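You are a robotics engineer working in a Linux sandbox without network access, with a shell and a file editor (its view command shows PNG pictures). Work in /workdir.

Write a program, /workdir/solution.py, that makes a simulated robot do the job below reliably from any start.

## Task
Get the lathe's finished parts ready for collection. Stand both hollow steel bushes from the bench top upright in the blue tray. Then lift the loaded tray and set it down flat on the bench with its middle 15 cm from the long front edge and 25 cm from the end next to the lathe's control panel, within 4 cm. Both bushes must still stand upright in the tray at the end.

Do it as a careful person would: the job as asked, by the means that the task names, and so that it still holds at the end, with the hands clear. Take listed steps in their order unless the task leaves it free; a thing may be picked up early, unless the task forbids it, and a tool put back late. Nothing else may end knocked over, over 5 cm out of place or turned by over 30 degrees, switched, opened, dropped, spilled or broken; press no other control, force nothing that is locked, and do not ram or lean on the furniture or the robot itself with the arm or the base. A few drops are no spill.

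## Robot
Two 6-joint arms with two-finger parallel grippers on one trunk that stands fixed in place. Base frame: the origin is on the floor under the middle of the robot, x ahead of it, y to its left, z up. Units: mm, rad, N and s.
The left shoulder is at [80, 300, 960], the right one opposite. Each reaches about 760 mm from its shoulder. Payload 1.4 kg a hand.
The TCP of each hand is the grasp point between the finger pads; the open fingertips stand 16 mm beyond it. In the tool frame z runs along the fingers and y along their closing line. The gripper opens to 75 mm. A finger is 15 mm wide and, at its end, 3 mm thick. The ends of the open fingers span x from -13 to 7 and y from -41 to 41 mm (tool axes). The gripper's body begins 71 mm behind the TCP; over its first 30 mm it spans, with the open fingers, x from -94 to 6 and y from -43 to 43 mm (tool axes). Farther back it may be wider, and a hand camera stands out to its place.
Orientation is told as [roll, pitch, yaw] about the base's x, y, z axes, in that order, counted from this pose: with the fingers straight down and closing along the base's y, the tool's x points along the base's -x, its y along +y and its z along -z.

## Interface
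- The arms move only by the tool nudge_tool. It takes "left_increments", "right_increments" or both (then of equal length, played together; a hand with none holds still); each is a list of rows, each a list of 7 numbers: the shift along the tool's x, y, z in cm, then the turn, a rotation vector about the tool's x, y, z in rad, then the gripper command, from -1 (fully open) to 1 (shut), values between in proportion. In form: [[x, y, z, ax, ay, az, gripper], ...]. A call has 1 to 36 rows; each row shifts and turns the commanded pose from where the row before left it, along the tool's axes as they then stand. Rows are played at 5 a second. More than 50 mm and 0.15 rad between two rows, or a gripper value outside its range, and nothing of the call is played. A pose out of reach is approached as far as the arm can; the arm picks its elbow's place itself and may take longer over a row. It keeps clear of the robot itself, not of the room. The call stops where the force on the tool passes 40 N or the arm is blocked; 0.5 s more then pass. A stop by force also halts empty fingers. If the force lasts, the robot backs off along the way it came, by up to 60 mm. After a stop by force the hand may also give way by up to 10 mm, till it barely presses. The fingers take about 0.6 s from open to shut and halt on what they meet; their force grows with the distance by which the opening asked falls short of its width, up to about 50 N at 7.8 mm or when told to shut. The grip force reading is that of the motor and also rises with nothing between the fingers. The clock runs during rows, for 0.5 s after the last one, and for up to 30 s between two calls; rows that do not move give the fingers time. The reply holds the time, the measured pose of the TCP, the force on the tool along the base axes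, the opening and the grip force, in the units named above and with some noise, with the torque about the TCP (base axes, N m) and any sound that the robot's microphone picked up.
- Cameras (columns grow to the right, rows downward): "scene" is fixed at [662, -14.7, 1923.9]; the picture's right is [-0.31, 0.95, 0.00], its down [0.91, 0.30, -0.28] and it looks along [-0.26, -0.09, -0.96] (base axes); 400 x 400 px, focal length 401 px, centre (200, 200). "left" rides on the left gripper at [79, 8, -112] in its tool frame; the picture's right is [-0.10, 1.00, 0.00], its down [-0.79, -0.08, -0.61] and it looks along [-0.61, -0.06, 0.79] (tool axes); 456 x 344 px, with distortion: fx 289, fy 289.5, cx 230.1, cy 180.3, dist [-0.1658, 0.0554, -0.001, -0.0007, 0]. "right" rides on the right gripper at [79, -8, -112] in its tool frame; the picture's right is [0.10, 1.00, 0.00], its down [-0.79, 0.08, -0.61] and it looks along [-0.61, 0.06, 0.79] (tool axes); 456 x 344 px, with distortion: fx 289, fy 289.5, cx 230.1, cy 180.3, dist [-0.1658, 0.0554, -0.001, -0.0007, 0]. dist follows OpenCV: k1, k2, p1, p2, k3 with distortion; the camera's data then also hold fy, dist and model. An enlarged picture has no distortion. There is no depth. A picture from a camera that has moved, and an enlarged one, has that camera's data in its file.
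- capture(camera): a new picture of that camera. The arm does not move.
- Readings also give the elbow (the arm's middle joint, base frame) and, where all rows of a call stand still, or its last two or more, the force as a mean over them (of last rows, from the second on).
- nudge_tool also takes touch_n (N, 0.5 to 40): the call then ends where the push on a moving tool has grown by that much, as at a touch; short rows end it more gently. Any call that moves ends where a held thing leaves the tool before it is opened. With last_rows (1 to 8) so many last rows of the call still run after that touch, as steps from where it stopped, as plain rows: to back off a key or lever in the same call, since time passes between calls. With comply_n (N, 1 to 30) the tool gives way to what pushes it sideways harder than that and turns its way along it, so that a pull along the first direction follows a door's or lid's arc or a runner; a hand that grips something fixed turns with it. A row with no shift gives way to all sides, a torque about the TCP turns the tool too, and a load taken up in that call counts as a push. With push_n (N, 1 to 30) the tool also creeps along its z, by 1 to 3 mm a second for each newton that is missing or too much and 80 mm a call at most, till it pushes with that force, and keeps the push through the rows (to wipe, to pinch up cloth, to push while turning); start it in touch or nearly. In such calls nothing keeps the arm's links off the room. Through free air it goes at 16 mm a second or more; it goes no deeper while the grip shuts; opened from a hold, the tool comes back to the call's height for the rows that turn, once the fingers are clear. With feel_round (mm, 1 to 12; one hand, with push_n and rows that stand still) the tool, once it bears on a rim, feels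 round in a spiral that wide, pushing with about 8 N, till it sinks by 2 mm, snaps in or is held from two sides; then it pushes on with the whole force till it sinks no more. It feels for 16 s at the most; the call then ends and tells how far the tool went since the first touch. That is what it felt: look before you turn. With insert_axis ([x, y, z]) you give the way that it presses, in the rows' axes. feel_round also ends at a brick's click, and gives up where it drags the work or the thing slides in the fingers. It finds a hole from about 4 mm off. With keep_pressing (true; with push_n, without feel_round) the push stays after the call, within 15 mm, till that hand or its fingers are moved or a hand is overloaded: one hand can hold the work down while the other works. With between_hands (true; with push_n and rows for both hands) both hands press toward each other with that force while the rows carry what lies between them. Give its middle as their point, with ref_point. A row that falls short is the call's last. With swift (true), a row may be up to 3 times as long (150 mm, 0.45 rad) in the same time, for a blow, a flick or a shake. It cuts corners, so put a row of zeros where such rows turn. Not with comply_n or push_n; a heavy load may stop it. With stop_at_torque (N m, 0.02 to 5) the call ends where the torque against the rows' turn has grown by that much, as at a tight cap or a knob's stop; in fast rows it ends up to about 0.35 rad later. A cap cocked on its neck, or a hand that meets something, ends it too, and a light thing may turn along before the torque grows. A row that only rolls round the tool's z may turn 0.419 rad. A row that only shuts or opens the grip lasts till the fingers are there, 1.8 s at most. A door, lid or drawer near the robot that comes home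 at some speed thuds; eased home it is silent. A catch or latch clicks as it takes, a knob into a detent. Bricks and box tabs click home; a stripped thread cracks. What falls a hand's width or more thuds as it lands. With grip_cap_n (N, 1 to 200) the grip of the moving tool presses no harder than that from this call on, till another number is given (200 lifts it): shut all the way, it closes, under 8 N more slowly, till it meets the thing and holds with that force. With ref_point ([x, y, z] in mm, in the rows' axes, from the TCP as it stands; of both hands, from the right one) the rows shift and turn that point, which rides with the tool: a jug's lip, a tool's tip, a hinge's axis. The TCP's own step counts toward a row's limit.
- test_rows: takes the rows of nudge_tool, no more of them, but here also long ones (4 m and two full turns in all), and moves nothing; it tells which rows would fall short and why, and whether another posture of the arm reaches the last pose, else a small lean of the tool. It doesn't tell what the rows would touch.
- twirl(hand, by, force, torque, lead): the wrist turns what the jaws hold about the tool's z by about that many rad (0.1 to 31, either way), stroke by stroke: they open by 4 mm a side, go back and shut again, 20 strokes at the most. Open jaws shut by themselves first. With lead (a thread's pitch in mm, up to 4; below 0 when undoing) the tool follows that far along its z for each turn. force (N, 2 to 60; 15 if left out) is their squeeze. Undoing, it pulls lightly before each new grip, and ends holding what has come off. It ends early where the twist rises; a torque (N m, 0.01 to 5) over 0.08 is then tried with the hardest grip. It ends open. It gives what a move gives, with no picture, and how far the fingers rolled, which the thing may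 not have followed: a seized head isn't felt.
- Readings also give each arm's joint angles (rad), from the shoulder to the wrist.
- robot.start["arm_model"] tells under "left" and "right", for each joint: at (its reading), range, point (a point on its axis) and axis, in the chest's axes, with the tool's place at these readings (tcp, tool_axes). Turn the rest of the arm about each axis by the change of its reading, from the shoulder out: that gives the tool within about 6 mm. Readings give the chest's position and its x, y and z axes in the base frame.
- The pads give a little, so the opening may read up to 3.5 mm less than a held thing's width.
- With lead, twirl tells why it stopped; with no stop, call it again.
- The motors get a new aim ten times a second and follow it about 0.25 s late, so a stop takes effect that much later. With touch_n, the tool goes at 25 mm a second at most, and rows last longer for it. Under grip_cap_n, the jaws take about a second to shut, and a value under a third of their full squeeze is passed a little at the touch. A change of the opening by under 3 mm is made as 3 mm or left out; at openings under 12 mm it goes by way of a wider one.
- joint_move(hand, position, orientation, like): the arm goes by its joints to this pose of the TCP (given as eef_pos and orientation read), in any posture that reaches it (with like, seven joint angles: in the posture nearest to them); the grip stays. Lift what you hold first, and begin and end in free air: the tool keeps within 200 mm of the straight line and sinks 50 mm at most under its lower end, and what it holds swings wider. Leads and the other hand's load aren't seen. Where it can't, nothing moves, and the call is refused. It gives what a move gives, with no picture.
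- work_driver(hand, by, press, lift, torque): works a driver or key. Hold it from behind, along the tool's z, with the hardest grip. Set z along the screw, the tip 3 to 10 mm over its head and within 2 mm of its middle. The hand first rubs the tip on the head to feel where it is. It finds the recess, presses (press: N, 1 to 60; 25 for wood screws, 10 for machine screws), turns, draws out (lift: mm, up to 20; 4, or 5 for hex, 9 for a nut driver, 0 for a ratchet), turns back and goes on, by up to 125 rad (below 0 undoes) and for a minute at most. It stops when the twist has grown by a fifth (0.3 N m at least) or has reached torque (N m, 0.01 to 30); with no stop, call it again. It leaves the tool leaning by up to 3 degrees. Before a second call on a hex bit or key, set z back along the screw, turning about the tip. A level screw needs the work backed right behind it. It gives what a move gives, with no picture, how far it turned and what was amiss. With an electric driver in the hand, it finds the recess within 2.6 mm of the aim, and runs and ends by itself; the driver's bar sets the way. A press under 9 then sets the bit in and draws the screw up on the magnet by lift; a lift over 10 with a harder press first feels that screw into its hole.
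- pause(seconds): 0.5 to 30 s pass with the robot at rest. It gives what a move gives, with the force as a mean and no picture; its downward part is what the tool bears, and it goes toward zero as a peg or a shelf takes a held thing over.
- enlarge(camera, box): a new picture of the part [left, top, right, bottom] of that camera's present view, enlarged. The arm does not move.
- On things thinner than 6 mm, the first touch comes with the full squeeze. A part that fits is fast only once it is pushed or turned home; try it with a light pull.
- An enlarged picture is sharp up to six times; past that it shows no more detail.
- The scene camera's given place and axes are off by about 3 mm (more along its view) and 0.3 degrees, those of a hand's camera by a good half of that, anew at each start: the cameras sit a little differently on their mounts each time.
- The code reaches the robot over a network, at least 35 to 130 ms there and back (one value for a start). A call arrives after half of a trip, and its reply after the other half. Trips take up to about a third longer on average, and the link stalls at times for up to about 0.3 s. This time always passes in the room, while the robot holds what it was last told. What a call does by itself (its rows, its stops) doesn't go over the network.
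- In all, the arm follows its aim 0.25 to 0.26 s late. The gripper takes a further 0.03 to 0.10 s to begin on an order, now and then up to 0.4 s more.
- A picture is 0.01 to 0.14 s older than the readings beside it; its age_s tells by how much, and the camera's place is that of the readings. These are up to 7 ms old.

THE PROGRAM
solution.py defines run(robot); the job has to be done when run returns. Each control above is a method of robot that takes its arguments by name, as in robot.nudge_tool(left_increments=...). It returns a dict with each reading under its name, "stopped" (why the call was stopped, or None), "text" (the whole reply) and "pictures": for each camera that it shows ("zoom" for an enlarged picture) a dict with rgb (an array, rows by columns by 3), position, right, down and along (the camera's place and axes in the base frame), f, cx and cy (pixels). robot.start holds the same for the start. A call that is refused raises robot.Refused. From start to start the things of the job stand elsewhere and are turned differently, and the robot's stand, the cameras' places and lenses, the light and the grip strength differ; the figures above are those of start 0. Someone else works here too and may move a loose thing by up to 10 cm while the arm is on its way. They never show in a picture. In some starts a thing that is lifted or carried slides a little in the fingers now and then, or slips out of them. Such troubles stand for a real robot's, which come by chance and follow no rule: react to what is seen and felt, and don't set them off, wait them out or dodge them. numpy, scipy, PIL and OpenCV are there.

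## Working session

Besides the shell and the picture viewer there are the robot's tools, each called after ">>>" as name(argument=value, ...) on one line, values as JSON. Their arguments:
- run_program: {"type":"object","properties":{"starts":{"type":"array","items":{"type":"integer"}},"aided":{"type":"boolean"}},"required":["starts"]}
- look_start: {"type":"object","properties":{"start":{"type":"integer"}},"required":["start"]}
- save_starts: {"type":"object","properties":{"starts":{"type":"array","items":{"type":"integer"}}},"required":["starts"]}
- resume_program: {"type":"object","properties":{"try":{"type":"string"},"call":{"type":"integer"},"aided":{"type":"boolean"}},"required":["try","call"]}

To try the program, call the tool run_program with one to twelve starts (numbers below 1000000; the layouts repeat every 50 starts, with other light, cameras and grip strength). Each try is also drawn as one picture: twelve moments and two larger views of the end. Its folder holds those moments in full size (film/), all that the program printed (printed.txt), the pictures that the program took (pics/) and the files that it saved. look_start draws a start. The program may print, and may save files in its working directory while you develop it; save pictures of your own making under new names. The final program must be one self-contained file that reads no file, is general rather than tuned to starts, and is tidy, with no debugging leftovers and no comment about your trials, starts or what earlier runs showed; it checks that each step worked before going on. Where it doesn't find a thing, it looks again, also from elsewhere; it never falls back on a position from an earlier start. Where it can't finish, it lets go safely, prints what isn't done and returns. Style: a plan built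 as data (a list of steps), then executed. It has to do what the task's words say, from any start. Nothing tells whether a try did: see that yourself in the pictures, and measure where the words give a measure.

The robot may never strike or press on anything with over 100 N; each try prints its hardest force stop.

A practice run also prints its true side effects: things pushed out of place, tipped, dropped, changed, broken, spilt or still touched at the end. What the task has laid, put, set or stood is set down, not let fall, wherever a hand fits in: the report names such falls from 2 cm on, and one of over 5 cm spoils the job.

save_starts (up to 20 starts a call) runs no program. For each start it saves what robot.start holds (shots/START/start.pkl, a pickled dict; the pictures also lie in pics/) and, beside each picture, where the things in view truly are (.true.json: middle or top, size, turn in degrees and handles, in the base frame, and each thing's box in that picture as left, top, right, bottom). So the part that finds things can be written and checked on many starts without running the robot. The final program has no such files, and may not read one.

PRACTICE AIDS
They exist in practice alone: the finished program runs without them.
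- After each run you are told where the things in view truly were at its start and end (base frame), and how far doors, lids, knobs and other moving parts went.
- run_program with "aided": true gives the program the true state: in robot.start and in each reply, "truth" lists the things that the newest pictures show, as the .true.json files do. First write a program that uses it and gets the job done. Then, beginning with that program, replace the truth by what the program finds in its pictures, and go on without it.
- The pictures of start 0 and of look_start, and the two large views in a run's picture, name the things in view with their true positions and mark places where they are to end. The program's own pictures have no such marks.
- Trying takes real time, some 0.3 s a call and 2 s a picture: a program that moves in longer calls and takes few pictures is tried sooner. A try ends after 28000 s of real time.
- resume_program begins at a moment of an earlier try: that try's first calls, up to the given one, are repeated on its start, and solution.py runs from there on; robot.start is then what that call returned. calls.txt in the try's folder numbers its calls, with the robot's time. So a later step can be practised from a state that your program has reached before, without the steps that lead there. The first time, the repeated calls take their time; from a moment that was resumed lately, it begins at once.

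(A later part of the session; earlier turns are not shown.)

>>> run_program(starts=[960,961,962,963,964,965,966,967,968,969])

```text
start 960: the program ran to its end; ended at 133 s after 123 calls; force stops 0; side effects: none; picture: runs/062_start960/film.png
truly, at the start (base frame, mm): turned bush middle [463.0, -253.0, 900.0], turned 135.0 degrees; finished parts tray top [536.0, -52.0, 882.0], turned 92.0 degrees; coolant-wet bush middle [708.0, 207.0, 900.0], turned -22.0 degrees; finished parts tray middle [536.0, -52.0, 894.0], turned 92.0 degrees; inspection bench top [690.0, -360.0, 880.0], turned -90.0 degrees; hex key set middle [731.0, -210.0, 894.0], turned -75.0 degrees; parts scale middle [730.0, -440.0, 889.0], turned -90.0 degrees
truly, at the end (base frame, mm): turned bush middle [449.0, 127.0, 904.0], turned 118.0 degrees; finished parts tray top [480.0, 195.0, 882.0], turned 91.0 degrees; coolant-wet bush middle [444.0, 259.0, 904.0], turned -9.0 degrees; finished parts tray middle [480.0, 195.0, 894.0], turned 91.0 degrees; inspection bench top [690.0, -360.0, 880.0], turned -90.0 degrees; steel blank middle [432.0, -880.0, 914.0], turned -90.0 degrees
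truly, parts that move: comparator plunger slides from 0 (shut) to 7 (open) mm: -0 at the start, -0 to -0 on the way, -0 at the end
Done.

start 961: the program ran to its end; ended at 150 s after 138 calls; force stops 0; side effects: none; picture: runs/062_start961/film.png
truly, at the start (base frame, mm): turned bush middle [446.0, -363.0, 900.0], turned -30.0 degrees; finished parts tray top [370.0, -74.0, 882.0], turned 100.0 degrees; coolant-wet bush middle [535.0, 127.0, 900.0], turned -142.0 degrees; finished parts tray middle [370.0, -74.0, 894.0], turned 100.0 degrees; inspection bench top [640.0, -360.0, 880.0], turned -90.0 degrees; batch card middle [600.0, -620.0, 881.0], turned -86.0 degrees; hex key set middle [559.0, -210.0, 894.0], turned -75.0 degrees
truly, at the end (base frame, mm): turned bush middle [392.0, 127.0, 904.0], turned -32.0 degrees; finished parts tray top [425.0, 196.0, 882.0], turned 91.0 degrees; coolant-wet bush middle [391.0, 263.0, 904.0], turned -151.0 degrees; finished parts tray middle [425.0, 196.0, 894.0], turned 91.0 degrees; inspection bench top [640.0, -360.0, 880.0], turned -90.0 degrees; steel blank middle [382.0, -880.0, 914.0], turned -90.0 degrees; steel blank middle [458.0, -880.0, 914.0], turned -90.0 degrees
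truly, parts that move: comparator plunger slides from 0 (shut) to 7 (open) mm: -0 at the start, -0 to -0 on the way, -0 at the end; parts scale tare button slides from 0 (shut) to 2 (open) mm: -0 at the start, -0 to -0 on the way, -0 at the end
Trouble: the tray is no longer where it was
Trouble: the tray is no longer where it was
Done.

start 962: the program ran to its end; ended at 411 s after 357 calls; force stops 0; side effects: none; picture: runs/062_start962/film.png
truly, at the start (base frame, mm): turned bush middle [584.0, -239.0, 900.0], turned -91.0 degrees; finished parts tray top [438.0, 3.0, 882.0], turned 159.0 degrees; coolant-wet bush middle [657.0, 165.0, 900.0], turned -85.0 degrees; finished parts tray middle [438.0, 3.0, 894.0], turned 159.0 degrees; inspection bench top [640.0, -310.0, 880.0], turned -90.0 degrees; batch card middle [600.0, -570.0, 881.0], turned -86.0 degrees
truly, at the end (base frame, mm): turned bush middle [522.0, 18.0, 904.0], turned -37.0 degrees; finished parts tray top [438.0, 3.0, 882.0], turned 159.0 degrees; coolant-wet bush middle [695.0, 195.0, 900.0], turned -81.0 degrees; finished parts tray middle [438.0, 3.0, 894.0], turned 159.0 degrees; inspection bench top [640.0, -310.0, 880.0], turned -90.0 degrees; steel blank middle [382.0, -830.0, 914.0], turned -90.0 degrees; steel blank middle [458.0, -830.0, 914.0], turned -90.0 degrees; steel blank middle [382.0, -910.0, 914.0], turned -90.0 degrees; batch card middle [600.0, -570.0, 881.0], turned -86.0 degrees
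truly, parts that move: comparator plunger slides from 0 (shut) to 7 (open) mm: -0 at the start, -0 to -0 on the way, -0 at the end; calliper sliding jaw slides from 0 (shut) to 150 (open) mm: -0 at the start, -0 to -0 on the way, -0 at the end; parts scale tare button slides from 0 (shut) to 2 (open) mm: -0 at the start, -0 to -0 on the way, -0 at the end
Trouble: stopped in row 4 (right hand): the held thing left the tool; the commanded pose is now the measured one
Trouble: the bush is no longer where it was
Trouble: the bush is no longer where it was
Trouble: the bush is no longer where it was
Trouble: the bush is no longer where it was
Trouble: the bush is no longer where it was
Trouble: the bush is no longer where it was
Trouble: the bush is no longer where it was
Trouble: the bush is no longer where it was
Trouble: the bush is no longer where it was
Trouble: the bush is no longer where it was
Trouble: the bush is no longer where it was
Trouble: the bush is no longer where it was
Trouble: the bush is no longer where it was
Trouble: the bush is no longer where it was
Trouble: the bush is no longer where it was
Trouble: the bush is no longer where it was
Trouble: the bush is no longer where it was
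Trouble: the bush is no longer where it was
Trouble: the bush is no longer where it was
Trouble: the bush is no longer where it was
Not done: stand the second bush in the tray; lift the loaded tray to its place

start 963: the program ran to its end; ended at 325 s after 241 calls; force stops 0; side effects: none; picture: runs/062_start963/film.png
truly, at the start (base frame, mm): turned bush middle [558.0, -323.0, 900.0], turned 87.0 degrees; finished parts tray top [588.0, -109.0, 882.0], turned -99.0 degrees; coolant-wet bush middle [751.0, -11.0, 900.0], turned 102.0 degrees; finished parts tray middle [588.0, -109.0, 894.0], turned -99.0 degrees; inspection bench top [740.0, -410.0, 880.0], turned -90.0 degrees
truly, at the end (base frame, mm): turned bush middle [515.0, 237.0, 904.0], turned 97.0 degrees; finished parts tray top [530.0, 157.0, 882.0], turned -100.0 degrees; coolant-wet bush middle [484.0, 97.0, 904.0], turned 79.0 degrees; finished parts tray middle [530.0, 157.0, 894.0], turned -100.0 degrees; inspection bench top [740.0, -410.0, 880.0], turned -90.0 degrees
truly, parts that move: comparator plunger slides from 0 (shut) to 7 (open) mm: -0 at the start, -0 to -0 on the way, -0 at the end; calliper sliding jaw slides from 0 (shut) to 150 (open) mm: -0 at the start, -0 to -0 on the way, -0 at the end; parts scale tare button slides from 0 (shut) to 2 (open) mm: -0 at the start, -0 to -0 on the way, -0 at the end
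Done.

start 964: the program ran to its end; ended at 162 s after 144 calls; force stops 0; side effects: none; picture: runs/062_start964/film.png
truly, at the start (base frame, mm): turned bush middle [440.0, -279.0, 900.0], turned -27.0 degrees; finished parts tray top [534.0, -74.0, 882.0], turned 88.0 degrees; coolant-wet bush middle [603.0, 143.0, 900.0], turned -19.0 degrees; finished parts tray middle [534.0, -74.0, 894.0], turned 88.0 degrees; inspection bench top [690.0, -360.0, 880.0], turned -90.0 degrees; parts scale tare button middle [644.0, -495.0, 899.0], slid to -0.0 (shut 0.0, open 2.0); hex key set middle [738.0, -210.0, 894.0], turned -75.0 degrees; parts scale middle [730.0, -440.0, 889.0], turned -90.0 degrees
truly, at the end (base frame, mm): turned bush middle [459.0, 133.0, 904.0], turned -36.0 degrees; finished parts tray top [480.0, 197.0, 882.0], turned 92.0 degrees; coolant-wet bush middle [446.0, 262.0, 904.0], turned 6.0 degrees; finished parts tray middle [480.0, 197.0, 894.0], turned 92.0 degrees; inspection bench top [690.0, -360.0, 880.0], turned -90.0 degrees; steel blank middle [432.0, -880.0, 914.0], turned -90.0 degrees
truly, parts that move: parts scale tare button slides from 0 (shut) to 2 (open) mm: -0 at the start, -0 to -0 on the way, -0 at the end; comparator plunger slides from 0 (shut) to 7 (open) mm: -0 at the start, -0 to -0 on the way, -0 at the end
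Trouble: stopped in row 5 (left hand): the held thing left the tool; the commanded pose is now the measured one
Done.

start 965: the program ran to its end; ended at 187 s after 188 calls; force stops 0; side effects: none; picture: runs/062_start965/film.png
truly, at the start (base frame, mm): turned bush middle [454.0, -226.0, 900.0], turned 89.0 degrees; finished parts tray top [398.0, -60.0, 882.0], turned -90.0 degrees; coolant-wet bush middle [595.0, 172.0, 900.0], turned 168.0 degrees; finished parts tray middle [398.0, -60.0, 894.0], turned -90.0 degrees; inspection bench top [690.0, -360.0, 880.0], turned -90.0 degrees; hex key set middle [568.0, -210.0, 894.0], turned -75.0 degrees; marker pen middle [568.0, -80.0, 889.0], turned -20.0 degrees; parts scale tare button middle [644.0, -495.0, 899.0], slid to -0.0 (shut 0.0, open 2.0); parts scale middle [730.0, -440.0, 889.0], turned -90.0 degrees
truly, at the end (base frame, mm): turned bush middle [453.0, 138.0, 904.0], turned 9.0 degrees; finished parts tray top [482.0, 206.0, 882.0], turned -90.0 degrees; coolant-wet bush middle [450.0, 277.0, 904.0], turned -168.0 degrees; finished parts tray middle [482.0, 206.0, 894.0], turned -90.0 degrees; inspection bench top [690.0, -360.0, 880.0], turned -90.0 degrees; steel blank middle [432.0, -880.0, 914.0], turned -90.0 degrees
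truly, parts that move: parts scale tare button slides from 0 (shut) to 2 (open) mm: -0 at the start, -0 to -0 on the way, -0 at the end; comparator plunger slides from 0 (shut) to 7 (open) mm: -0 at the start, -0 to -0 on the way, -0 at the end
Done.

start 966: the program ran to its end; ended at 199 s after 184 calls; force stops 0; side effects: none; picture: runs/062_start966/film.png
truly, at the start (base frame, mm): turned bush middle [505.0, -358.0, 900.0], turned 108.0 degrees; finished parts tray top [502.0, -131.0, 882.0], turned 98.0 degrees; coolant-wet bush middle [695.0, 12.0, 900.0], turned -19.0 degrees; finished parts tray middle [502.0, -131.0, 894.0], turned 98.0 degrees; inspection bench top [740.0, -410.0, 880.0], turned -90.0 degrees
truly, at the end (base frame, mm): turned bush middle [502.0, 74.0, 904.0], turned 90.0 degrees; finished parts tray top [529.0, 147.0, 882.0], turned 94.0 degrees; coolant-wet bush middle [494.0, 209.0, 904.0], turned 23.0 degrees; finished parts tray middle [529.0, 147.0, 894.0], turned 94.0 degrees; inspection bench top [740.0, -410.0, 880.0], turned -90.0 degrees
truly, parts that move: comparator plunger slides from 0 (shut) to 7 (open) mm: -0 at the start, -0 to -0 on the way, -0 at the end; calliper sliding jaw slides from 0 (shut) to 150 (open) mm: -0 at the start, -0 to -0 on the way, -0 at the end; parts scale tare button slides from 0 (shut) to 2 (open) mm: -0 at the start, -0 to -0 on the way, -0 at the end
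Trouble: the bush is no longer where it was
Trouble: stopped in row 4 (right hand): the held thing left the tool; the commanded pose is now the measured one
Done.

start 967: the program ran to its end; ended at 166 s after 148 calls; force stops 0; side effects: none; picture: runs/062_start967/film.png
truly, at the start (base frame, mm): turned bush middle [475.0, -295.0, 900.0], turned -158.0 degrees; finished parts tray top [403.0, -110.0, 882.0], turned -90.0 degrees; coolant-wet bush middle [544.0, 68.0, 900.0], turned 74.0 degrees; finished parts tray middle [403.0, -110.0, 894.0], turned -90.0 degrees; inspection bench top [690.0, -410.0, 880.0], turned -90.0 degrees; hex key set middle [573.0, -260.0, 894.0], turned -75.0 degrees; marker pen middle [573.0, -130.0, 889.0], turned -20.0 degrees; parts scale tare button middle [644.0, -545.0, 899.0], slid to -0.0 (shut 0.0, open 2.0)
truly, at the end (base frame, mm): turned bush middle [452.0, 83.0, 904.0], turned -163.0 degrees; finished parts tray top [479.0, 151.0, 882.0], turned -88.0 degrees; coolant-wet bush middle [446.0, 221.0, 904.0], turned 115.0 degrees; finished parts tray middle [479.0, 151.0, 894.0], turned -88.0 degrees; inspection bench top [690.0, -410.0, 880.0], turned -90.0 degrees
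truly, parts that move: parts scale tare button slides from 0 (shut) to 2 (open) mm: -0 at the start, -0 to -0 on the way, -0 at the end; comparator plunger slides from 0 (shut) to 7 (open) mm: -0 at the start, -0 to -0 on the way, -0 at the end
Trouble: stopped in row 5 (left hand): the held thing left the tool; the commanded pose is now the measured one
Done.

start 968: the program ran to its end; ended at 126 s after 121 calls; force stops 0; side effects: none; picture: runs/062_start968/film.png
truly, at the start (base frame, mm): turned bush middle [363.0, -237.0, 900.0], turned 130.0 degrees; finished parts tray top [366.0, -60.0, 882.0], turned -90.0 degrees; coolant-wet bush middle [633.0, 82.0, 900.0], turned 17.0 degrees; finished parts tray middle [366.0, -60.0, 894.0], turned -90.0 degrees; inspection bench top [640.0, -360.0, 880.0], turned -90.0 degrees; hex key set middle [536.0, -210.0, 894.0], turned -75.0 degrees
truly, at the end (base frame, mm): turned bush middle [397.0, 136.0, 904.0], turned 95.0 degrees; finished parts tray top [429.0, 198.0, 882.0], turned -91.0 degrees; coolant-wet bush middle [387.0, 260.0, 904.0], turned 47.0 degrees; finished parts tray middle [429.0, 198.0, 894.0], turned -91.0 degrees; inspection bench top [640.0, -360.0, 880.0], turned -90.0 degrees; steel blank middle [382.0, -880.0, 914.0], turned -90.0 degrees
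truly, parts that move: comparator plunger slides from 0 (shut) to 7 (open) mm: -0 at the start, -0 to -0 on the way, -0 at the end; calliper sliding jaw slides from 0 (shut) to 150 (open) mm: -0 at the start, -0 to -0 on the way, -0 at the end; parts scale tare button slides from 0 (shut) to 2 (open) mm: -0 at the start, -0 to -0 on the way, -0 at the end
Done.

start 969: the program ran to its end; ended at 158 s after 143 calls; force stops 0; side effects: none; picture: runs/062_start969/film.png
truly, at the start (base frame, mm): turned bush middle [591.0, -250.0, 900.0], turned -130.0 degrees; finished parts tray top [485.0, -70.0, 882.0], turned 3.0 degrees; coolant-wet bush middle [670.0, 97.0, 900.0], turned -2.0 degrees; finished parts tray middle [485.0, -70.0, 894.0], turned 3.0 degrees; inspection bench top [740.0, -410.0, 880.0], turned -90.0 degrees; hex key set middle [710.0, -197.0, 894.0], turned -75.0 degrees
truly, at the end (base frame, mm): turned bush middle [598.0, 199.0, 904.0], turned -104.0 degrees; finished parts tray top [527.0, 160.0, 882.0], turned 3.0 degrees; coolant-wet bush middle [461.0, 199.0, 904.0], turned -82.0 degrees; finished parts tray middle [527.0, 160.0, 894.0], turned 3.0 degrees; inspection bench top [740.0, -410.0, 880.0], turned -90.0 degrees
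truly, parts that move: parts scale tare button slides from 0 (shut) to 2 (open) mm: -0 at the start, -0 to -0 on the way, -0 at the end; comparator plunger slides from 0 (shut) to 7 (open) mm: -0 at the start, -0 to -0 on the way, -0 at the end
Trouble: the fingers do not hold the bush, or not that alone
Done.
```

View /workdir/runs/062_start962/film.png

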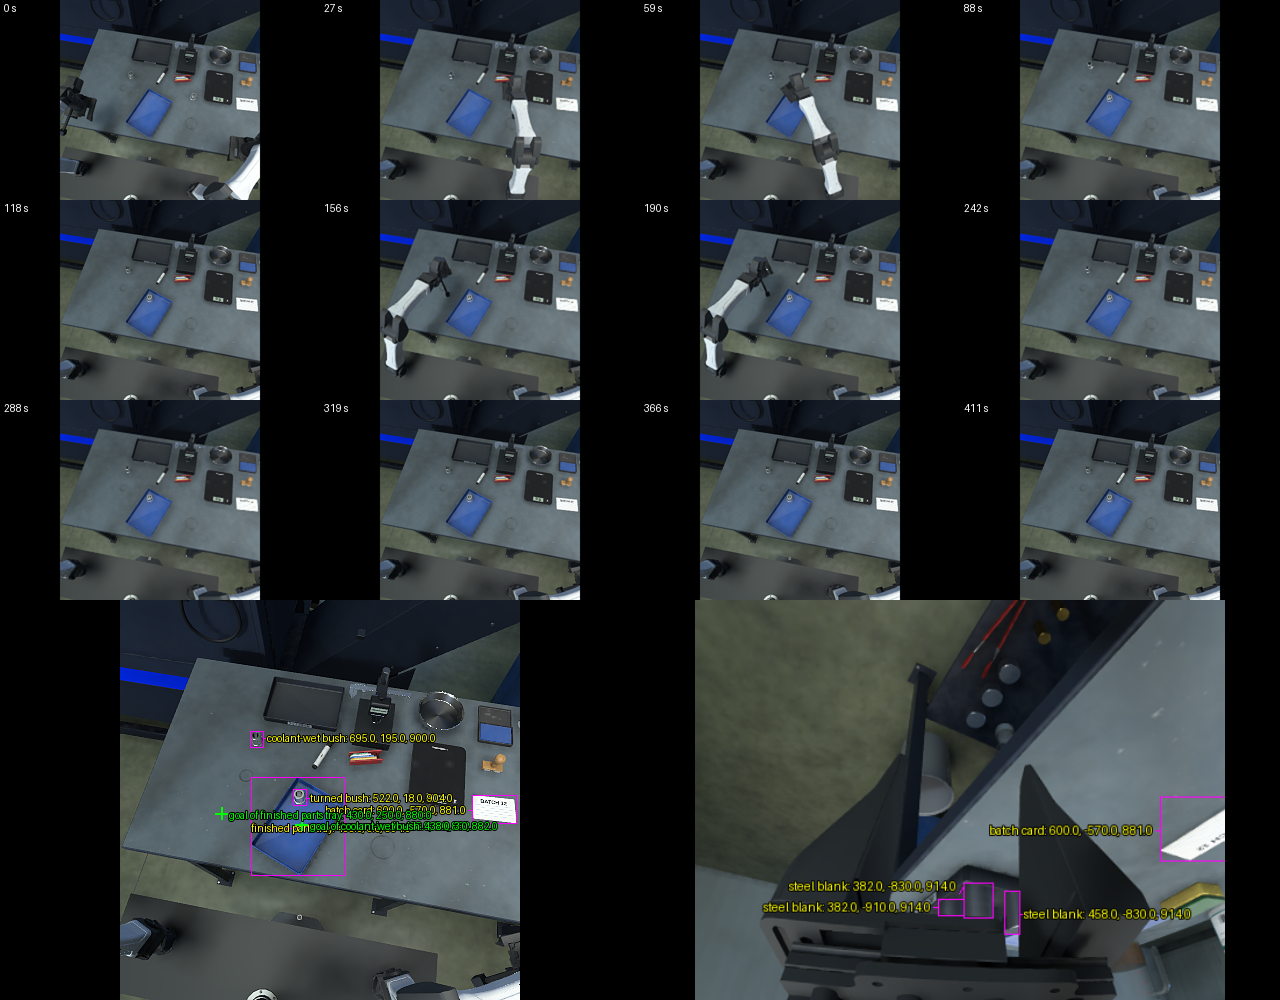

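```bash
cd /workdir && cat build.sh && ls -la src && cat runs/062_start962/printed.txt | head -40 && ls runs/062_start962/pics | wc -l && sed -n 1,140p runs/062_start962/calls.txt | cut -c1-150
```

```text
#!/bin/bash
# ./build.sh [extra files]: development build;  ./build.sh final: the clean program
cd /workdir
if [ "$1" = final ]; then cat src/*.py | grep -v '#DBG' > solution.py; else cat src/*.py exp/dbg.py "$@" > solution.py; fi
python3 -m py_compile solution.py && python3 -m pyflakes solution.py 2>/dev/null; true
total 96
drwxr-xr-x  2 agent agent  4096 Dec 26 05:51 .
drwxr-xr-x 13 agent agent  4096 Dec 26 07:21 ..
-rw-r--r--  1 agent agent  5189 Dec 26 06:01 a_core.py
-rw-r--r--  1 agent agent  7300 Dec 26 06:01 b_bush.py
-rw-r--r--  1 agent agent  8246 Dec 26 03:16 c_scene.py
-rw-r--r--  1 agent agent 11274 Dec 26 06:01 d_arm.py
-rw-r--r--  1 agent agent 21715 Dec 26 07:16 e_plan.py
-rw-r--r--  1 agent agent 22022 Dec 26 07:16 f_job.py
Trouble: stopped in row 4 (right hand): the held thing left the tool; the commanded pose is now the measured one
Trouble: the bush is no longer where it was
Trouble: the bush is no longer where it was
Trouble: the bush is no longer where it was
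Trouble: the bush is no longer where it was
Trouble: the bush is no longer where it was
Trouble: the bush is no longer where it was
Trouble: the bush is no longer where it was
Trouble: the bush is no longer where it was
Trouble: the bush is no longer where it was
Trouble: the bush is no longer where it was
Trouble: the bush is no longer where it was
Trouble: the bush is no longer where it was
Trouble: the bush is no longer where it was
Trouble: the bush is no longer where it was
Trouble: the bush is no longer where it was
Trouble: the bush is no longer where it was
Trouble: the bush is no longer where it was
Trouble: the bush is no longer where it was
Trouble: the bush is no longer where it was
Trouble: the bush is no longer where it was
Not done: stand the second bush in the tray; lift the loaded tray to its place
458
1 2.6 s nudge_tool
2 3.4 s joint_move
3 6.1 s nudge_tool
4 6.9 s joint_move
5 7.0 s capture
6 8.1 s enlarge
7 8.2 s enlarge
8 10.2 s capture
9 11.0 s enlarge
10 11.2 s enlarge
11 15.3 s nudge_tool
12 15.4 s enlarge
13 16.9 s nudge_tool
14 17.0 s enlarge
15 18.7 s nudge_tool
16 19.5 s nudge_tool
17 19.6 s enlarge
18 21.3 s nudge_tool
19 22.2 s nudge_tool
20 23.7 s nudge_tool
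21 25.1 s nudge_tool
22 25.9 s nudge_tool
23 26.0 s enlarge
24 27.4 s nudge_tool
25 27.5 s enlarge
26 29.2 s nudge_tool
27 30.4 s nudge_tool
28 31.3 s nudge_tool
29 35.5 s nudge_tool
30 36.4 s joint_move
31 36.5 s capture
32 37.4 s enlarge
33 37.5 s enlarge
34 41.8 s nudge_tool
35 41.9 s enlarge
36 43.5 s nudge_tool
37 43.6 s enlarge
38 45.2 s nudge_tool
39 46.0 s nudge_tool
40 46.1 s enlarge
41 47.6 s nudge_tool
42 49.1 s nudge_tool
43 50.1 s nudge_tool
44 51.1 s nudge_tool
45 51.2 s enlarge
46 52.7 s nudge_tool
47 52.9 s enlarge
48 54.4 s nudge_tool
49 55.3 s nudge_tool
50 55.4 s enlarge
51 57.0 s nudge_tool
52 57.1 s enlarge
53 58.6 s nudge_tool
54 58.7 s enlarge
55 59.0 s capture
56 59.3 s capture
57 60.4 s nudge_tool
58 61.4 s nudge_tool
59 62.4 s nudge_tool
60 63.9 s nudge_tool
61 65.5 s nudge_tool
62 66.6 s nudge_tool
63 68.4 s nudge_tool
64 73.4 s nudge_tool
65 73.6 s capture
66 74.4 s enlarge
67 74.6 s enlarge
68 79.1 s nudge_tool
69 79.2 s enlarge
70 81.0 s nudge_tool
71 81.1 s enlarge
72 82.9 s nudge_tool
73 83.8 s nudge_tool
74 88.0 s nudge_tool
75 88.1 s capture
76 88.9 s enlarge
77 89.1 s enlarge
78 94.8 s nudge_tool
79 94.9 s enlarge
80 96.7 s nudge_tool
81 97.5 s nudge_tool
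82 97.6 s enlarge
83 99.2 s nudge_tool
84 99.3 s enlarge
85 102.4 s nudge_tool
86 104.3 s nudge_tool
87 110.1 s nudge_tool
88 112.4 s nudge_tool
89 113.2 s nudge_tool
90 117.6 s nudge_tool
91 117.8 s enlarge
92 117.9 s capture
93 118.8 s enlarge
94 119.0 s enlarge
95 119.1 s enlarge
96 119.3 s enlarge
97 119.4 s enlarge
98 119.6 s enlarge
99 120.1 s enlarge
100 120.5 s enlarge
101 121.0 s enlarge
102 126.1 s nudge_tool
103 126.2 s enlarge
104 127.6 s nudge_tool
105 128.4 s nudge_tool
106 132.8 s nudge_tool
107 132.9 s capture
108 133.8 s enlarge
109 134.0 s enlarge
110 134.2 s enlarge
111 134.3 s enlarge
112 134.5 s enlarge
113 134.7 s enlarge
114 135.2 s enlarge
115 135.6 s enlarge
116 140.6 s nudge_tool
117 140.8 s enlarge
118 142.5 s nudge_tool
119 143.3 s nudge_tool
120 147.9 s nudge_tool
121 148.1 s capture
122 149.0 s enlarge
123 149.2 s enlarge
124 149.4 s enlarge
125 149.5 s enlarge
126 149.7 s enlarge
127 149.9 s enlarge
128 150.4 s enlarge
129 150.8 s enlarge
130 155.9 s nudge_tool
131 156.0 s enlarge
132 158.2 s nudge_tool
133 159.0 s nudge_tool
134 163.6 s nudge_tool
135 163.7 s capture
136 164.6 s enlarge
137 164.8 s enlarge
138 165.0 s enlarge
139 165.1 s enlarge
140 165.3 s enlarge
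```

```bash
cd /workdir && cat src/a_core.py src/b_bush.py src/c_scene.py
```

```text
"""Stand two steel bushes in the blue tray, then carry the tray to its place on the bench.

The job is a list of steps (see run). Before each move the bench is surveyed anew, and the first step
that the survey shows not to be done is carried out; so a slip or a moved thing is simply dealt with next.
The fixed camera tells where things are, and each hand's camera corrects that hand as it closes in.
Lengths are in mm and angles in rad, in the base frame.
"""

from collections import namedtuple
from contextlib import suppress
from copy import copy
from functools import lru_cache, partial
from itertools import product

import cv2
import numpy as np
from scipy import ndimage
from scipy.optimize import least_squares
from scipy.spatial.transform import Rotation

UP = np.array([0.0, 0.0, 1.0])
TOOL_DOWN = np.diag([-1.0, 1.0, -1.0])
SIDE = {"left": 1, "right": -1}

# Arm: shoulder offset, upper arm, forearm (across, along), wrist link, TCP in the wrist's frame.
SHOULDER, UPPER, FORE_X, FORE_Z, WRIST = 20.0, 264.0, 60.0, 245.0, 74.1
TCP_OFFSET = np.array([44.05, 0.0, 166.1])
FORE, FORE_BEND = np.hypot(FORE_X, FORE_Z), np.arctan2(FORE_X, FORE_Z)
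JOINT_MIN = np.array([-2.5, -1.5, 0.44, -1.5, 0.08, -2.02])
JOINT_MAX = np.array([2.5, 2.02, 2.72, 1.5, 3.06, 2.02])


def turn(vector):
    """Rotation matrix of a rotation vector."""
    return cv2.Rodrigues(np.asarray(vector, float))[0]


def turn_between(a, b):
    """Rotation vector, in a's own axes, that takes the frame a to b."""
    return Rotation.from_matrix(a.T @ b).as_rotvec()


def heading(angle):
    return np.array([np.cos(angle), np.sin(angle), 0.0])


def between(start, end, count):
    """So many even steps from one pose to another, the start left out."""
    twist = turn_between(start[1], end[1])
    return [(start[0] + (end[0] - start[0]) * s, start[1] @ turn(twist * s)) for s in np.arange(1, count + 1) / count]


def step_count(start, end, shift, angle):
    """How many steps of at most this shift and angle lead from one pose to another."""
    distance, rotation = np.linalg.norm(end[0] - start[0]), np.linalg.norm(turn_between(start[1], end[1]))
    return int(max(distance / shift, rotation / angle)) + 1


def tool_frame(yaw, lean, roll=0.0):
    """Tool axes with the fingers leaning from straight down toward the heading yaw."""
    return turn(UP * yaw) @ turn([0, -lean, 0]) @ TOOL_DOWN @ turn(UP * roll)


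def arm_root(hand):
    return np.array([60.0, 300.0 * SIDE[hand], 960.0])


def bearing(hand, point):
    """Heading and level distance of a point from the arm's root."""
    d = np.asarray(point)[:2] - arm_root(hand)[:2]
    return np.arctan2(d[1], d[0]), np.hypot(*d)


def forward(hand, q):
    """TCP position and tool axes at the joint angles q."""
    s = SIDE[hand]
    R = turn(-s * q[0] * UP)
    p = arm_root(hand) + R @ [SHOULDER, 0, 0]
    for angle, link in zip(q[1:4], ([0, 0, UPPER], [-FORE_X, 0, FORE_Z], [0, 0, WRIST])):
        R = R @ turn([0, angle, 0])
        p = p + R @ link
    R = R @ turn([-s * (q[4] - np.pi / 2), 0, 0]) @ turn(-s * q[5] * UP)
    return p + R @ TCP_OFFSET, R


def inverse(hand, p, R):
    """Joint angles, elbow up, for a pose of the TCP; None where there are none."""
    s = SIDE[hand]
    wrist = p - R @ TCP_OFFSET - arm_root(hand)
    azimuth = np.arctan2(wrist[1], wrist[0])
    local = turn(-azimuth * UP) @ R
    pitch = np.arctan2(local[0, 2], local[2, 2]) % (2 * np.pi)
    local = turn([0, -pitch, 0]) @ local
    swing = np.arctan2(-local[1, 2], local[2, 2])
    roll = np.arctan2(-local[0, 1], local[0, 0])
    r = np.hypot(*wrist[:2]) - SHOULDER - WRIST * np.sin(pitch)
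    z = wrist[2] - WRIST * np.cos(pitch)
    cosine = (r * r + z * z - UPPER ** 2 - FORE ** 2) / (2 * UPPER * FORE)
    if abs(cosine) > 1:
        return None
    bend = np.arccos(cosine)
    lift = np.arctan2(r, z) - np.arctan2(FORE * np.sin(bend), UPPER + FORE * np.cos(bend))
    elbow = bend + FORE_BEND
    q = np.array([-s * azimuth, lift, elbow, pitch - lift - elbow, np.pi / 2 - s * swing, -s * roll])
    return q if (q >= JOINT_MIN).all() and (q <= JOINT_MAX).all() else None


def project(view, points):
    """Pixel positions (array indices) of points of the base frame in a picture."""
    d = np.asarray(points, float) - view["position"]
    depth = np.maximum(d @ view["along"], 1.0)
    x, y = d @ view["right"] / depth, d @ view["down"] / depth
    if view.get("dist") is not None:
        k1, k2, p1, p2, k3 = view["dist"]
        r = np.minimum(x * x + y * y, 2.0)
        g = 1 + r * (k1 + r * (k2 + r * k3))
        x, y = x * g + 2 * p1 * x * y + p2 * (r + 2 * x * x), y * g + p1 * (r + 2 * y * y) + 2 * p2 * x * y
    return np.stack([view["cx"] + view["f"] * x, view["cy"] + view.get("fy", view["f"]) * y], -1) - 0.5


def sample(image, pixels):
    """Bilinear values of an image at an array of pixel positions; NaN outside it."""
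    grid = np.asarray(pixels, np.float32).reshape(-1, pixels.shape[-2], 2)
    values = cv2.remap(image.astype(np.float32), grid, None, cv2.INTER_LINEAR,
                       borderMode=cv2.BORDER_CONSTANT, borderValue=(np.nan,) * 3)
    return values.reshape(pixels.shape[:-1] + image.shape[2:])


# ---------------------------------------------------------------- seeing bushes

BENCH_Z = 880.0
BUSH_RADIUS, BUSH_HEIGHT, BORE_RADIUS, FLANGE_RADIUS, FLANGE_HEIGHT = 16.0, 40.0, 10.0, 19.5, 7.0
LYING_TILT, LYING_HEIGHT = np.radians(96), 17.5


class Bush:
    """A bush by its middle and its axis, which points away from the flange."""

    def __init__(self, middle, axis=UP):
        self.middle, self.axis = middle, axis

    @classmethod
    def standing(cls, ground):
        return cls(ground + BUSH_HEIGHT / 2 * UP)

    @classmethod
    def lying(cls, ground, yaw):
        return cls(ground + LYING_HEIGHT * UP, np.sin(LYING_TILT) * heading(yaw) + np.cos(LYING_TILT) * UP)

    @property
    def upright(self):
        return self.axis[2] > 0.7

    @property
    def foot(self):
        return self.middle - self.axis * BUSH_HEIGHT / 2

    @property
    def yaw(self):
        return np.arctan2(self.axis[1], self.axis[0])

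    @property
    def frame(self):
        return turn(UP * self.yaw) @ turn([0, np.arccos(np.clip(self.axis[2], -1, 1)), 0])

    def rims(self):
        """Points round both its ends."""
        ends = ((FLANGE_RADIUS, 0), (BUSH_RADIUS, BUSH_HEIGHT))
        points = [radius * heading(a) + z * UP for radius, z in ends for a in np.arange(12) * np.pi / 6]
        return self.foot + np.array(points) @ self.frame.T

    def edges(self, eye):
        """Points, counted from its middle, and tangents of the edges that it shows from eye."""
        toward = (eye - self.middle) @ self.frame
        front = np.arctan2(toward[1], toward[0])
        slope = np.hypot(*toward[:2]) / max(abs(toward[2]), 1e-3)
        if toward[2] > 0:
            arcs = ((BUSH_RADIUS - 0.9, BUSH_HEIGHT, 36, np.pi), (BORE_RADIUS, BUSH_HEIGHT, 30, np.pi),
                    (FLANGE_RADIUS - 0.8, FLANGE_HEIGHT, 22, 1.9), (FLANGE_RADIUS, 0.5, 10, 1.5))
        else:
            arcs = ((FLANGE_RADIUS - 0.4, 0, 40, np.pi), (FLANGE_RADIUS, FLANGE_HEIGHT - 0.5, 18, 1.5),
                    (BUSH_RADIUS, BUSH_HEIGHT - 0.5, 16, 1.5))
        points, tangents = [], []
        for radius, z, count, half in arcs:
            count = int(count * (np.clip(2.5 / (slope + 1e-3), 0.35, 1) if half == np.pi else 1))
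            for a in front + half * (2 * (np.arange(count) + 0.5) / count - 1):
                points.append(radius * heading(a) + z * UP)
                tangents.append(heading(a + np.pi / 2))
        sides = [(BUSH_RADIUS, z) for z in np.linspace(FLANGE_HEIGHT + 3, BUSH_HEIGHT - 3, int(min(12, 9 * slope)))]
        for radius, z in sides + [(FLANGE_RADIUS, z) for z in (2, 3.5, 5) if slope > 2]:
            for a in (front - 1.5, front + 1.5):
                points.append(radius * heading(a) + z * UP)
                tangents.append(UP)
        return (np.array(points) - UP * BUSH_HEIGHT / 2) @ self.frame.T, np.array(tangents) @ self.frame.T


def edge_field(view, blur):
    """Strength and direction of a picture's edges, as (strength, cos 2a, sin 2a) * strength."""
    image = cv2.GaussianBlur(np.sqrt(view["rgb"].astype(np.float32) + 4), (0, 0), blur)
    gx, gy = (cv2.Sobel(image, cv2.CV_32F, *order) for order in ((1, 0), (0, 1)))
    xx, yy, xy = (gx * gx).sum(2), (gy * gy).sum(2), (gx * gy).sum(2)
    size = np.sqrt(xx + yy) + 1e-6
    strength = size / (size + max(4 * np.median(size), np.percentile(size, 90))) * ~view.get("hidden", np.False_)
    return np.dstack([strength, strength * (xx - yy) / size ** 2, strength * 2 * xy / size ** 2])


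def edge_match(view, field, points, tangents):
    """Mean agreement of model edges (last two axes of points) with a picture's edges."""
    pixels = project(view, points)
    along = project(view, points + tangents) - pixels
    along /= np.linalg.norm(along, axis=-1, keepdims=True) + 1e-9
    f, u, v = np.nan_to_num(sample(field, pixels)), along[..., 0], along[..., 1]
    return np.mean(f[..., 1] * (v ** 2 - u ** 2) - 2 * f[..., 2] * u * v, -1)


def grid(*axes):
    return np.stack(np.meshgrid(*axes, indexing="ij"), -1).reshape(-1, len(axes))


def climb(score, start, steps, rounds=4):
    """Local maximum of a function that scores many parameter rows at once."""
    best, steps = np.array(start, float), np.array(steps, float)
    moves = grid(*[(0, -1, 1) if step else (0,) for step in steps])
    for _ in range(rounds):
        for _ in range(12):
            values = score(best + moves * steps)
            pick = int(np.argmax(values))
            if pick == 0:
                break
            best += moves[pick] * steps
        steps /= 2
    return best, float(values[pick])


def tipped(points, tilts):
    """Points turned by each of the small rotation vectors in tilts."""
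    return points @ Rotation.from_rotvec(tilts).as_matrix().transpose(0, 2, 1)


def fit_bush(view, guesses, in_sight, span, depth=0.0, tilt=0.0):
    """The bush that best matches a picture within span of one of the guesses, and that match.

    in_sight tells for an eye and an array of points which of them can be seen.
    With depth, its distance from the camera may differ that much; else it keeps to the guess's height.
    With tilt, its axis may differ by about that many rad.
    """
    toward = view["position"] - guesses[0].middle
    distance = np.linalg.norm(toward)
    toward /= distance
    across = np.cross(UP, toward)
    across /= np.linalg.norm(across)
    axes = np.array([across, np.cross(toward, across), toward] if depth else np.eye(3))
    coarse, fine = (edge_field(view, max(blur * view["f"] / distance, 0.7)) for blur in (0.7, 0.3))
    models = []
    for guess in guesses:
        points, tangents = guess.edges(view["position"])
        shown = in_sight(view["position"], guess.middle + points)
        models.append((guess, points[shown], tangents[shown]) if shown.sum() > 20 else (guess, points, tangents))

    def posed(guess, points, rows):
        pivot = guess.axis * BUSH_HEIGHT / 4
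        turned = tipped(points - pivot, rows[:, 3:] @ guess.frame.T[:2]) + pivot
        return turned + guess.middle + (rows[:, :3] @ axes)[:, None]

    def score(field, model, rows):
        guess, points, tangents = model
        match = edge_match(view, field, posed(guess, points, rows), tangents)
        return match - 0.02 * ((rows / [25, 25, 14, tilt + 1e-9, tilt + 1e-9]) ** 2).sum(1)

    shifts = np.arange(-span, span + 0.1, 1.5)
    rows = grid(shifts, shifts, np.arange(-depth, depth + 0.1, distance / 20), [0], [0])
    parts = np.array_split(rows, len(rows) // 4000 + 1)
    values = np.array([np.concatenate([score(coarse, model, part) for part in parts]) for model in models])
    steps = np.array([1, 1, distance / 40 if depth else 0, tilt / 2, tilt / 2])
    fits = []
    for _ in range(3 + len(models) // 2 + 7 * (depth > 5)):
        which, index = np.unravel_index(np.argmax(values), values.shape)
        values[which, np.abs(rows[:, :3] - rows[index, :3]).max(1) < 3.1] = -1
        row, _ = climb(partial(score, coarse, models[which]), rows[index], steps, 2)
        fits.append((guesses[which], *climb(partial(score, fine, models[which]), row, steps / 2, 3)))
    guess, row, match = max(fits, key=lambda fit: fit[2])
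    middle, tip = posed(guess, np.array([np.zeros(3), guess.axis]), row[None])[0]
    return Bush(middle, tip - middle), match


# ---------------------------------------------------------------- seeing the tray and the bench

TRAY_HALF, TRAY_HEIGHT, TRAY_FLOOR, TRAY_WALL = np.array([125.0, 85.0]), 28.0, 4.0, 3.0
LABEL_HALF = 50.0
MAP_STEP, MAP_ORIGIN, MAP_SHAPE = 2.5, np.array([150.0, -750.0]), (420, 680)


def map_points(z):
    cells = np.moveaxis(np.indices(MAP_SHAPE), 0, -1)
    return np.dstack([MAP_ORIGIN + cells * MAP_STEP, np.full(MAP_SHAPE, z)])


def map_values(layer, points):
    return sample(layer, ((points[..., :2] - MAP_ORIGIN) / MAP_STEP)[..., ::-1])


def plan_view(view, image, z):
    """An image laid out on the level plane at height z, rows along x; NaN where nothing is seen."""
    points = map_points(z)
    pixels = project(view, points)
    pixels[(points - view["position"]) @ view["along"] < 50] = -9
    return sample(image, pixels)


def blueness(rgb):
    image = cv2.GaussianBlur(rgb.astype(np.float32), (0, 0), 0.7)
    return (image[..., 2] - image[..., :2].mean(-1)) / (image.mean(-1) + 20)


def spot_tray(view):
    """Rough middle, heading and match of the tray-sized blue patch on the bench."""
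    blue = plan_view(view, blueness(view["rgb"]), BENCH_Z + TRAY_HEIGHT / 2)[::2, ::2]
    near = np.hypot(*np.moveaxis(map_points(0)[::2, ::2, :2] - [500, 0], -1, 0)) < 450
    blue = np.nan_to_num(np.clip((blue - np.nanmedian(blue[near]) - 0.15) / 0.2, 0, 1))
    offsets = grid(*[np.arange(-36, 37) * 2 * MAP_STEP] * 2)
    best = (-1.0, None, None)
    for yaw in np.arange(0, np.pi, np.pi / 36):
        beyond = (np.abs(offsets @ turn(UP * yaw)[:2, :2]) - TRAY_HALF).max(1).reshape(73, 73)
        inside, around = beyond < -3, (beyond > 8) & (beyond < 28)
        match = cv2.filter2D(blue, -1, inside / inside.sum() - around / around.sum(), borderType=cv2.BORDER_CONSTANT)
        cell = np.unravel_index(np.argmax(match * near), match.shape)
        if match[cell] > best[0]:
            best = (match[cell], np.append(MAP_ORIGIN + np.array(cell) * 2 * MAP_STEP, BENCH_Z), yaw)
    return best[1], best[2], best[0]


def tray_outline(eye):
    """Points and tangents, in the tray's own frame, of its outline as seen from eye."""
    points, tangents = [], []
    for k in range(4):
        out, along = heading(k * np.pi / 2), heading((k + 1) * np.pi / 2)
        half, length = TRAY_HALF[k % 2], TRAY_HALF[1 - k % 2]
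        outside = eye @ out > half
        for s in np.arange(14 - length, length - 13, 4.0):
            if not (outside and k % 2 and abs(s) < LABEL_HALF):
                points.append(out * half + along * s + UP * (1.0 if outside else TRAY_HEIGHT))
                tangents.append(along)
    return np.array(points), np.array(tangents)


def fit_tray(view, middle, axes, spread, pivot=None):
    """Middle, axes and seen share of the tray near a guess.

    spread tells how far the guess may be off: level shift, height, turn and tilt (mm, rad) about the pivot.
    """
    blue = np.clip(blueness(view["rgb"]), -0.1, 0.6)
    if "hidden" in view:
        blue[view["hidden"]] = np.nan
    sigma = np.array(spread, float)[[0, 0, 1, 3, 3, 2]]
    scale = view["f"] / np.linalg.norm(view["position"] - middle)
    pivot = middle if pivot is None else pivot

    def posed(x):
        twist = turn(x[3:] * sigma[3:])
        return pivot + twist @ (middle - pivot) + x[:3] * sigma[:3], twist @ axes

    x, share = np.zeros(6), 0.0
    for reach in (45, 25, 12, 6, 4):
        p, R = posed(x)
        points, tangents = tray_outline((view["position"] - p) @ R)
        pixels = project(view, p + points @ R.T)
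        normals = (project(view, p + (points + tangents) @ R.T) - pixels) @ [[0, 1], [-1, 0]]
        normals /= np.linalg.norm(normals, axis=1, keepdims=True) + 1e-9
        offsets = np.linspace(-reach * scale - 4, reach * scale + 4, 161)
        profiles = sample(blue, pixels[:, None] + offsets[:, None] * normals[:, None])
        blur = max(1.0, reach * scale / 12) / (offsets[1] - offsets[0])
        falls = -ndimage.gaussian_filter1d(profiles, blur, axis=1, order=1, truncate=2.5) * blur * 2.5
        picks = np.argmax(np.nan_to_num(falls) * (1 - 0.5 * (offsets / offsets[-1]) ** 2), 1)
        good = np.nan_to_num(falls[np.arange(len(picks)), picks]) > 0.1
        if good.sum() < 15:
            return middle, axes, 0.0
        targets = pixels + offsets[picks, None] * normals

        def misses(x):
            p, R = posed(x)
            return ((project(view, p + points[good] @ R.T) - targets[good]) * normals[good]).sum(1) / scale

        def cost(x):
            miss = misses(x) / max(reach / 6, 0.8)
            return np.append(0.4 * np.sign(miss) * np.sqrt(np.log1p(miss ** 2)), x)

        x = least_squares(cost, x, max_nfev=25).x
        share = (np.abs(misses(x)) < 2.5).sum() / len(points)
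    return (*posed(x), share)


def peaks(layer, least):
    """Points of the bench at which a map has a peak above least, the highest first."""
    cells = np.argwhere((layer == ndimage.maximum_filter(layer, 21)) & (layer > least))
    return map_points(BENCH_Z)[tuple(cells[np.argsort(-layer[tuple(cells.T)])].T)]


def spot_standing(view):
    """The places that look most like a standing bush in a wide picture."""
    field = edge_field(view, 0.6 if "hidden" not in view else 1.5)
    middles = map_points(BENCH_Z + BUSH_HEIGHT / 2 + 1)
    match = np.zeros(MAP_SHAPE, np.float32)
    for i, j in grid(np.arange(40, 320, 40), np.arange(80, 520, 40)):
        tile = np.s_[i:i + 40, j:j + 40]
        points, tangents = Bush(middles[i + 20, j + 20]).edges(view["position"])
        match[tile] = edge_match(view, field, middles[tile][:, :, None] + points[::2], tangents[::2])
    return peaks(match, 0.05)


def spot_new(view, earlier):
    """The places of bush-sized blots that an earlier picture of the fixed camera does not show."""
    image = view["rgb"].astype(np.float32)
    blot, change = (np.abs(image - other).sum(2) for other in (cv2.medianBlur(view["rgb"], 31), earlier["rgb"]))
    size = cv2.GaussianBlur(np.minimum(blot, change), (0, 0), view["f"] / 100)
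    return peaks(np.nan_to_num(plan_view(view, size - np.median(size), BENCH_Z + 25)), 6)


def bench_likeness(view, sure):
    """Plan view of how closely the colour matches that of the bench top round the point sure."""
    logs = np.log(cv2.GaussianBlur(view["rgb"].astype(np.float32), (0, 0), 1.0) + 8)
    tone = np.dstack([(logs[..., 2] - logs[..., 1]) / 0.09, (logs[..., 0] - logs[..., 1]) / 0.09, logs[..., 1] / 0.55])
    if "hidden" in view:
        tone[view["hidden"]] = np.nan
    tone = plan_view(view, tone, BENCH_Z)
    near = tone[(np.linalg.norm(map_points(0)[..., :2] - sure[:2], axis=-1) < 160) & np.isfinite(tone).all(-1)]
    if len(near) < 200:
        return np.full(MAP_SHAPE, np.nan, np.float32)
    usual = np.median(near, 0)
    for _ in range(5):
        usual = np.average(near, 0, np.exp(-2 * ((near - usual) ** 2).sum(1)) + 1e-9)
    return np.exp(-((tone - usual) ** 2).sum(-1)).astype(np.float32)


def bench_edge(likeness, angles, allowed):
    """Straight border of the bench: its outward heading, a point on it and the length that is seen.

    allowed tells for an array of points whether the border may pass there.
    """
    smooth = cv2.GaussianBlur(likeness, (0, 0), 1.0)
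    falls = -np.nan_to_num(np.dstack(np.gradient(smooth)))
    points = map_points(BENCH_Z)
    keep = (np.linalg.norm(falls, axis=-1) > 0.04) & allowed(points)
    points, falls = points[keep], falls[keep]
    best = (0.0, np.zeros(3), 0.0)
    for angle in angles if len(points) else ():
        out = heading(angle)
        beyond = np.nan_to_num(map_values(smooth, points[None] + out * np.array([15, 35, 60])[:, None, None]))
        square = np.clip(falls @ out[:2] / np.linalg.norm(falls, axis=1), 0, 1) ** 8
        weights = falls @ out[:2] * square * (1 - beyond.max(0)) * MAP_STEP
        offsets = points @ out
        bins = np.round(offsets - offsets.min()).astype(int)
        lengths = np.convolve(np.bincount(bins, weights), np.cos(np.linspace(-1.4, 1.4, 23)))
        if lengths.max() > best[2]:
            on = np.abs(bins + 11 - np.argmax(lengths)) < 9
            best = (angle, np.average(points[on], 0, weights[on] + 1e-9), lengths.max())
    return best
```

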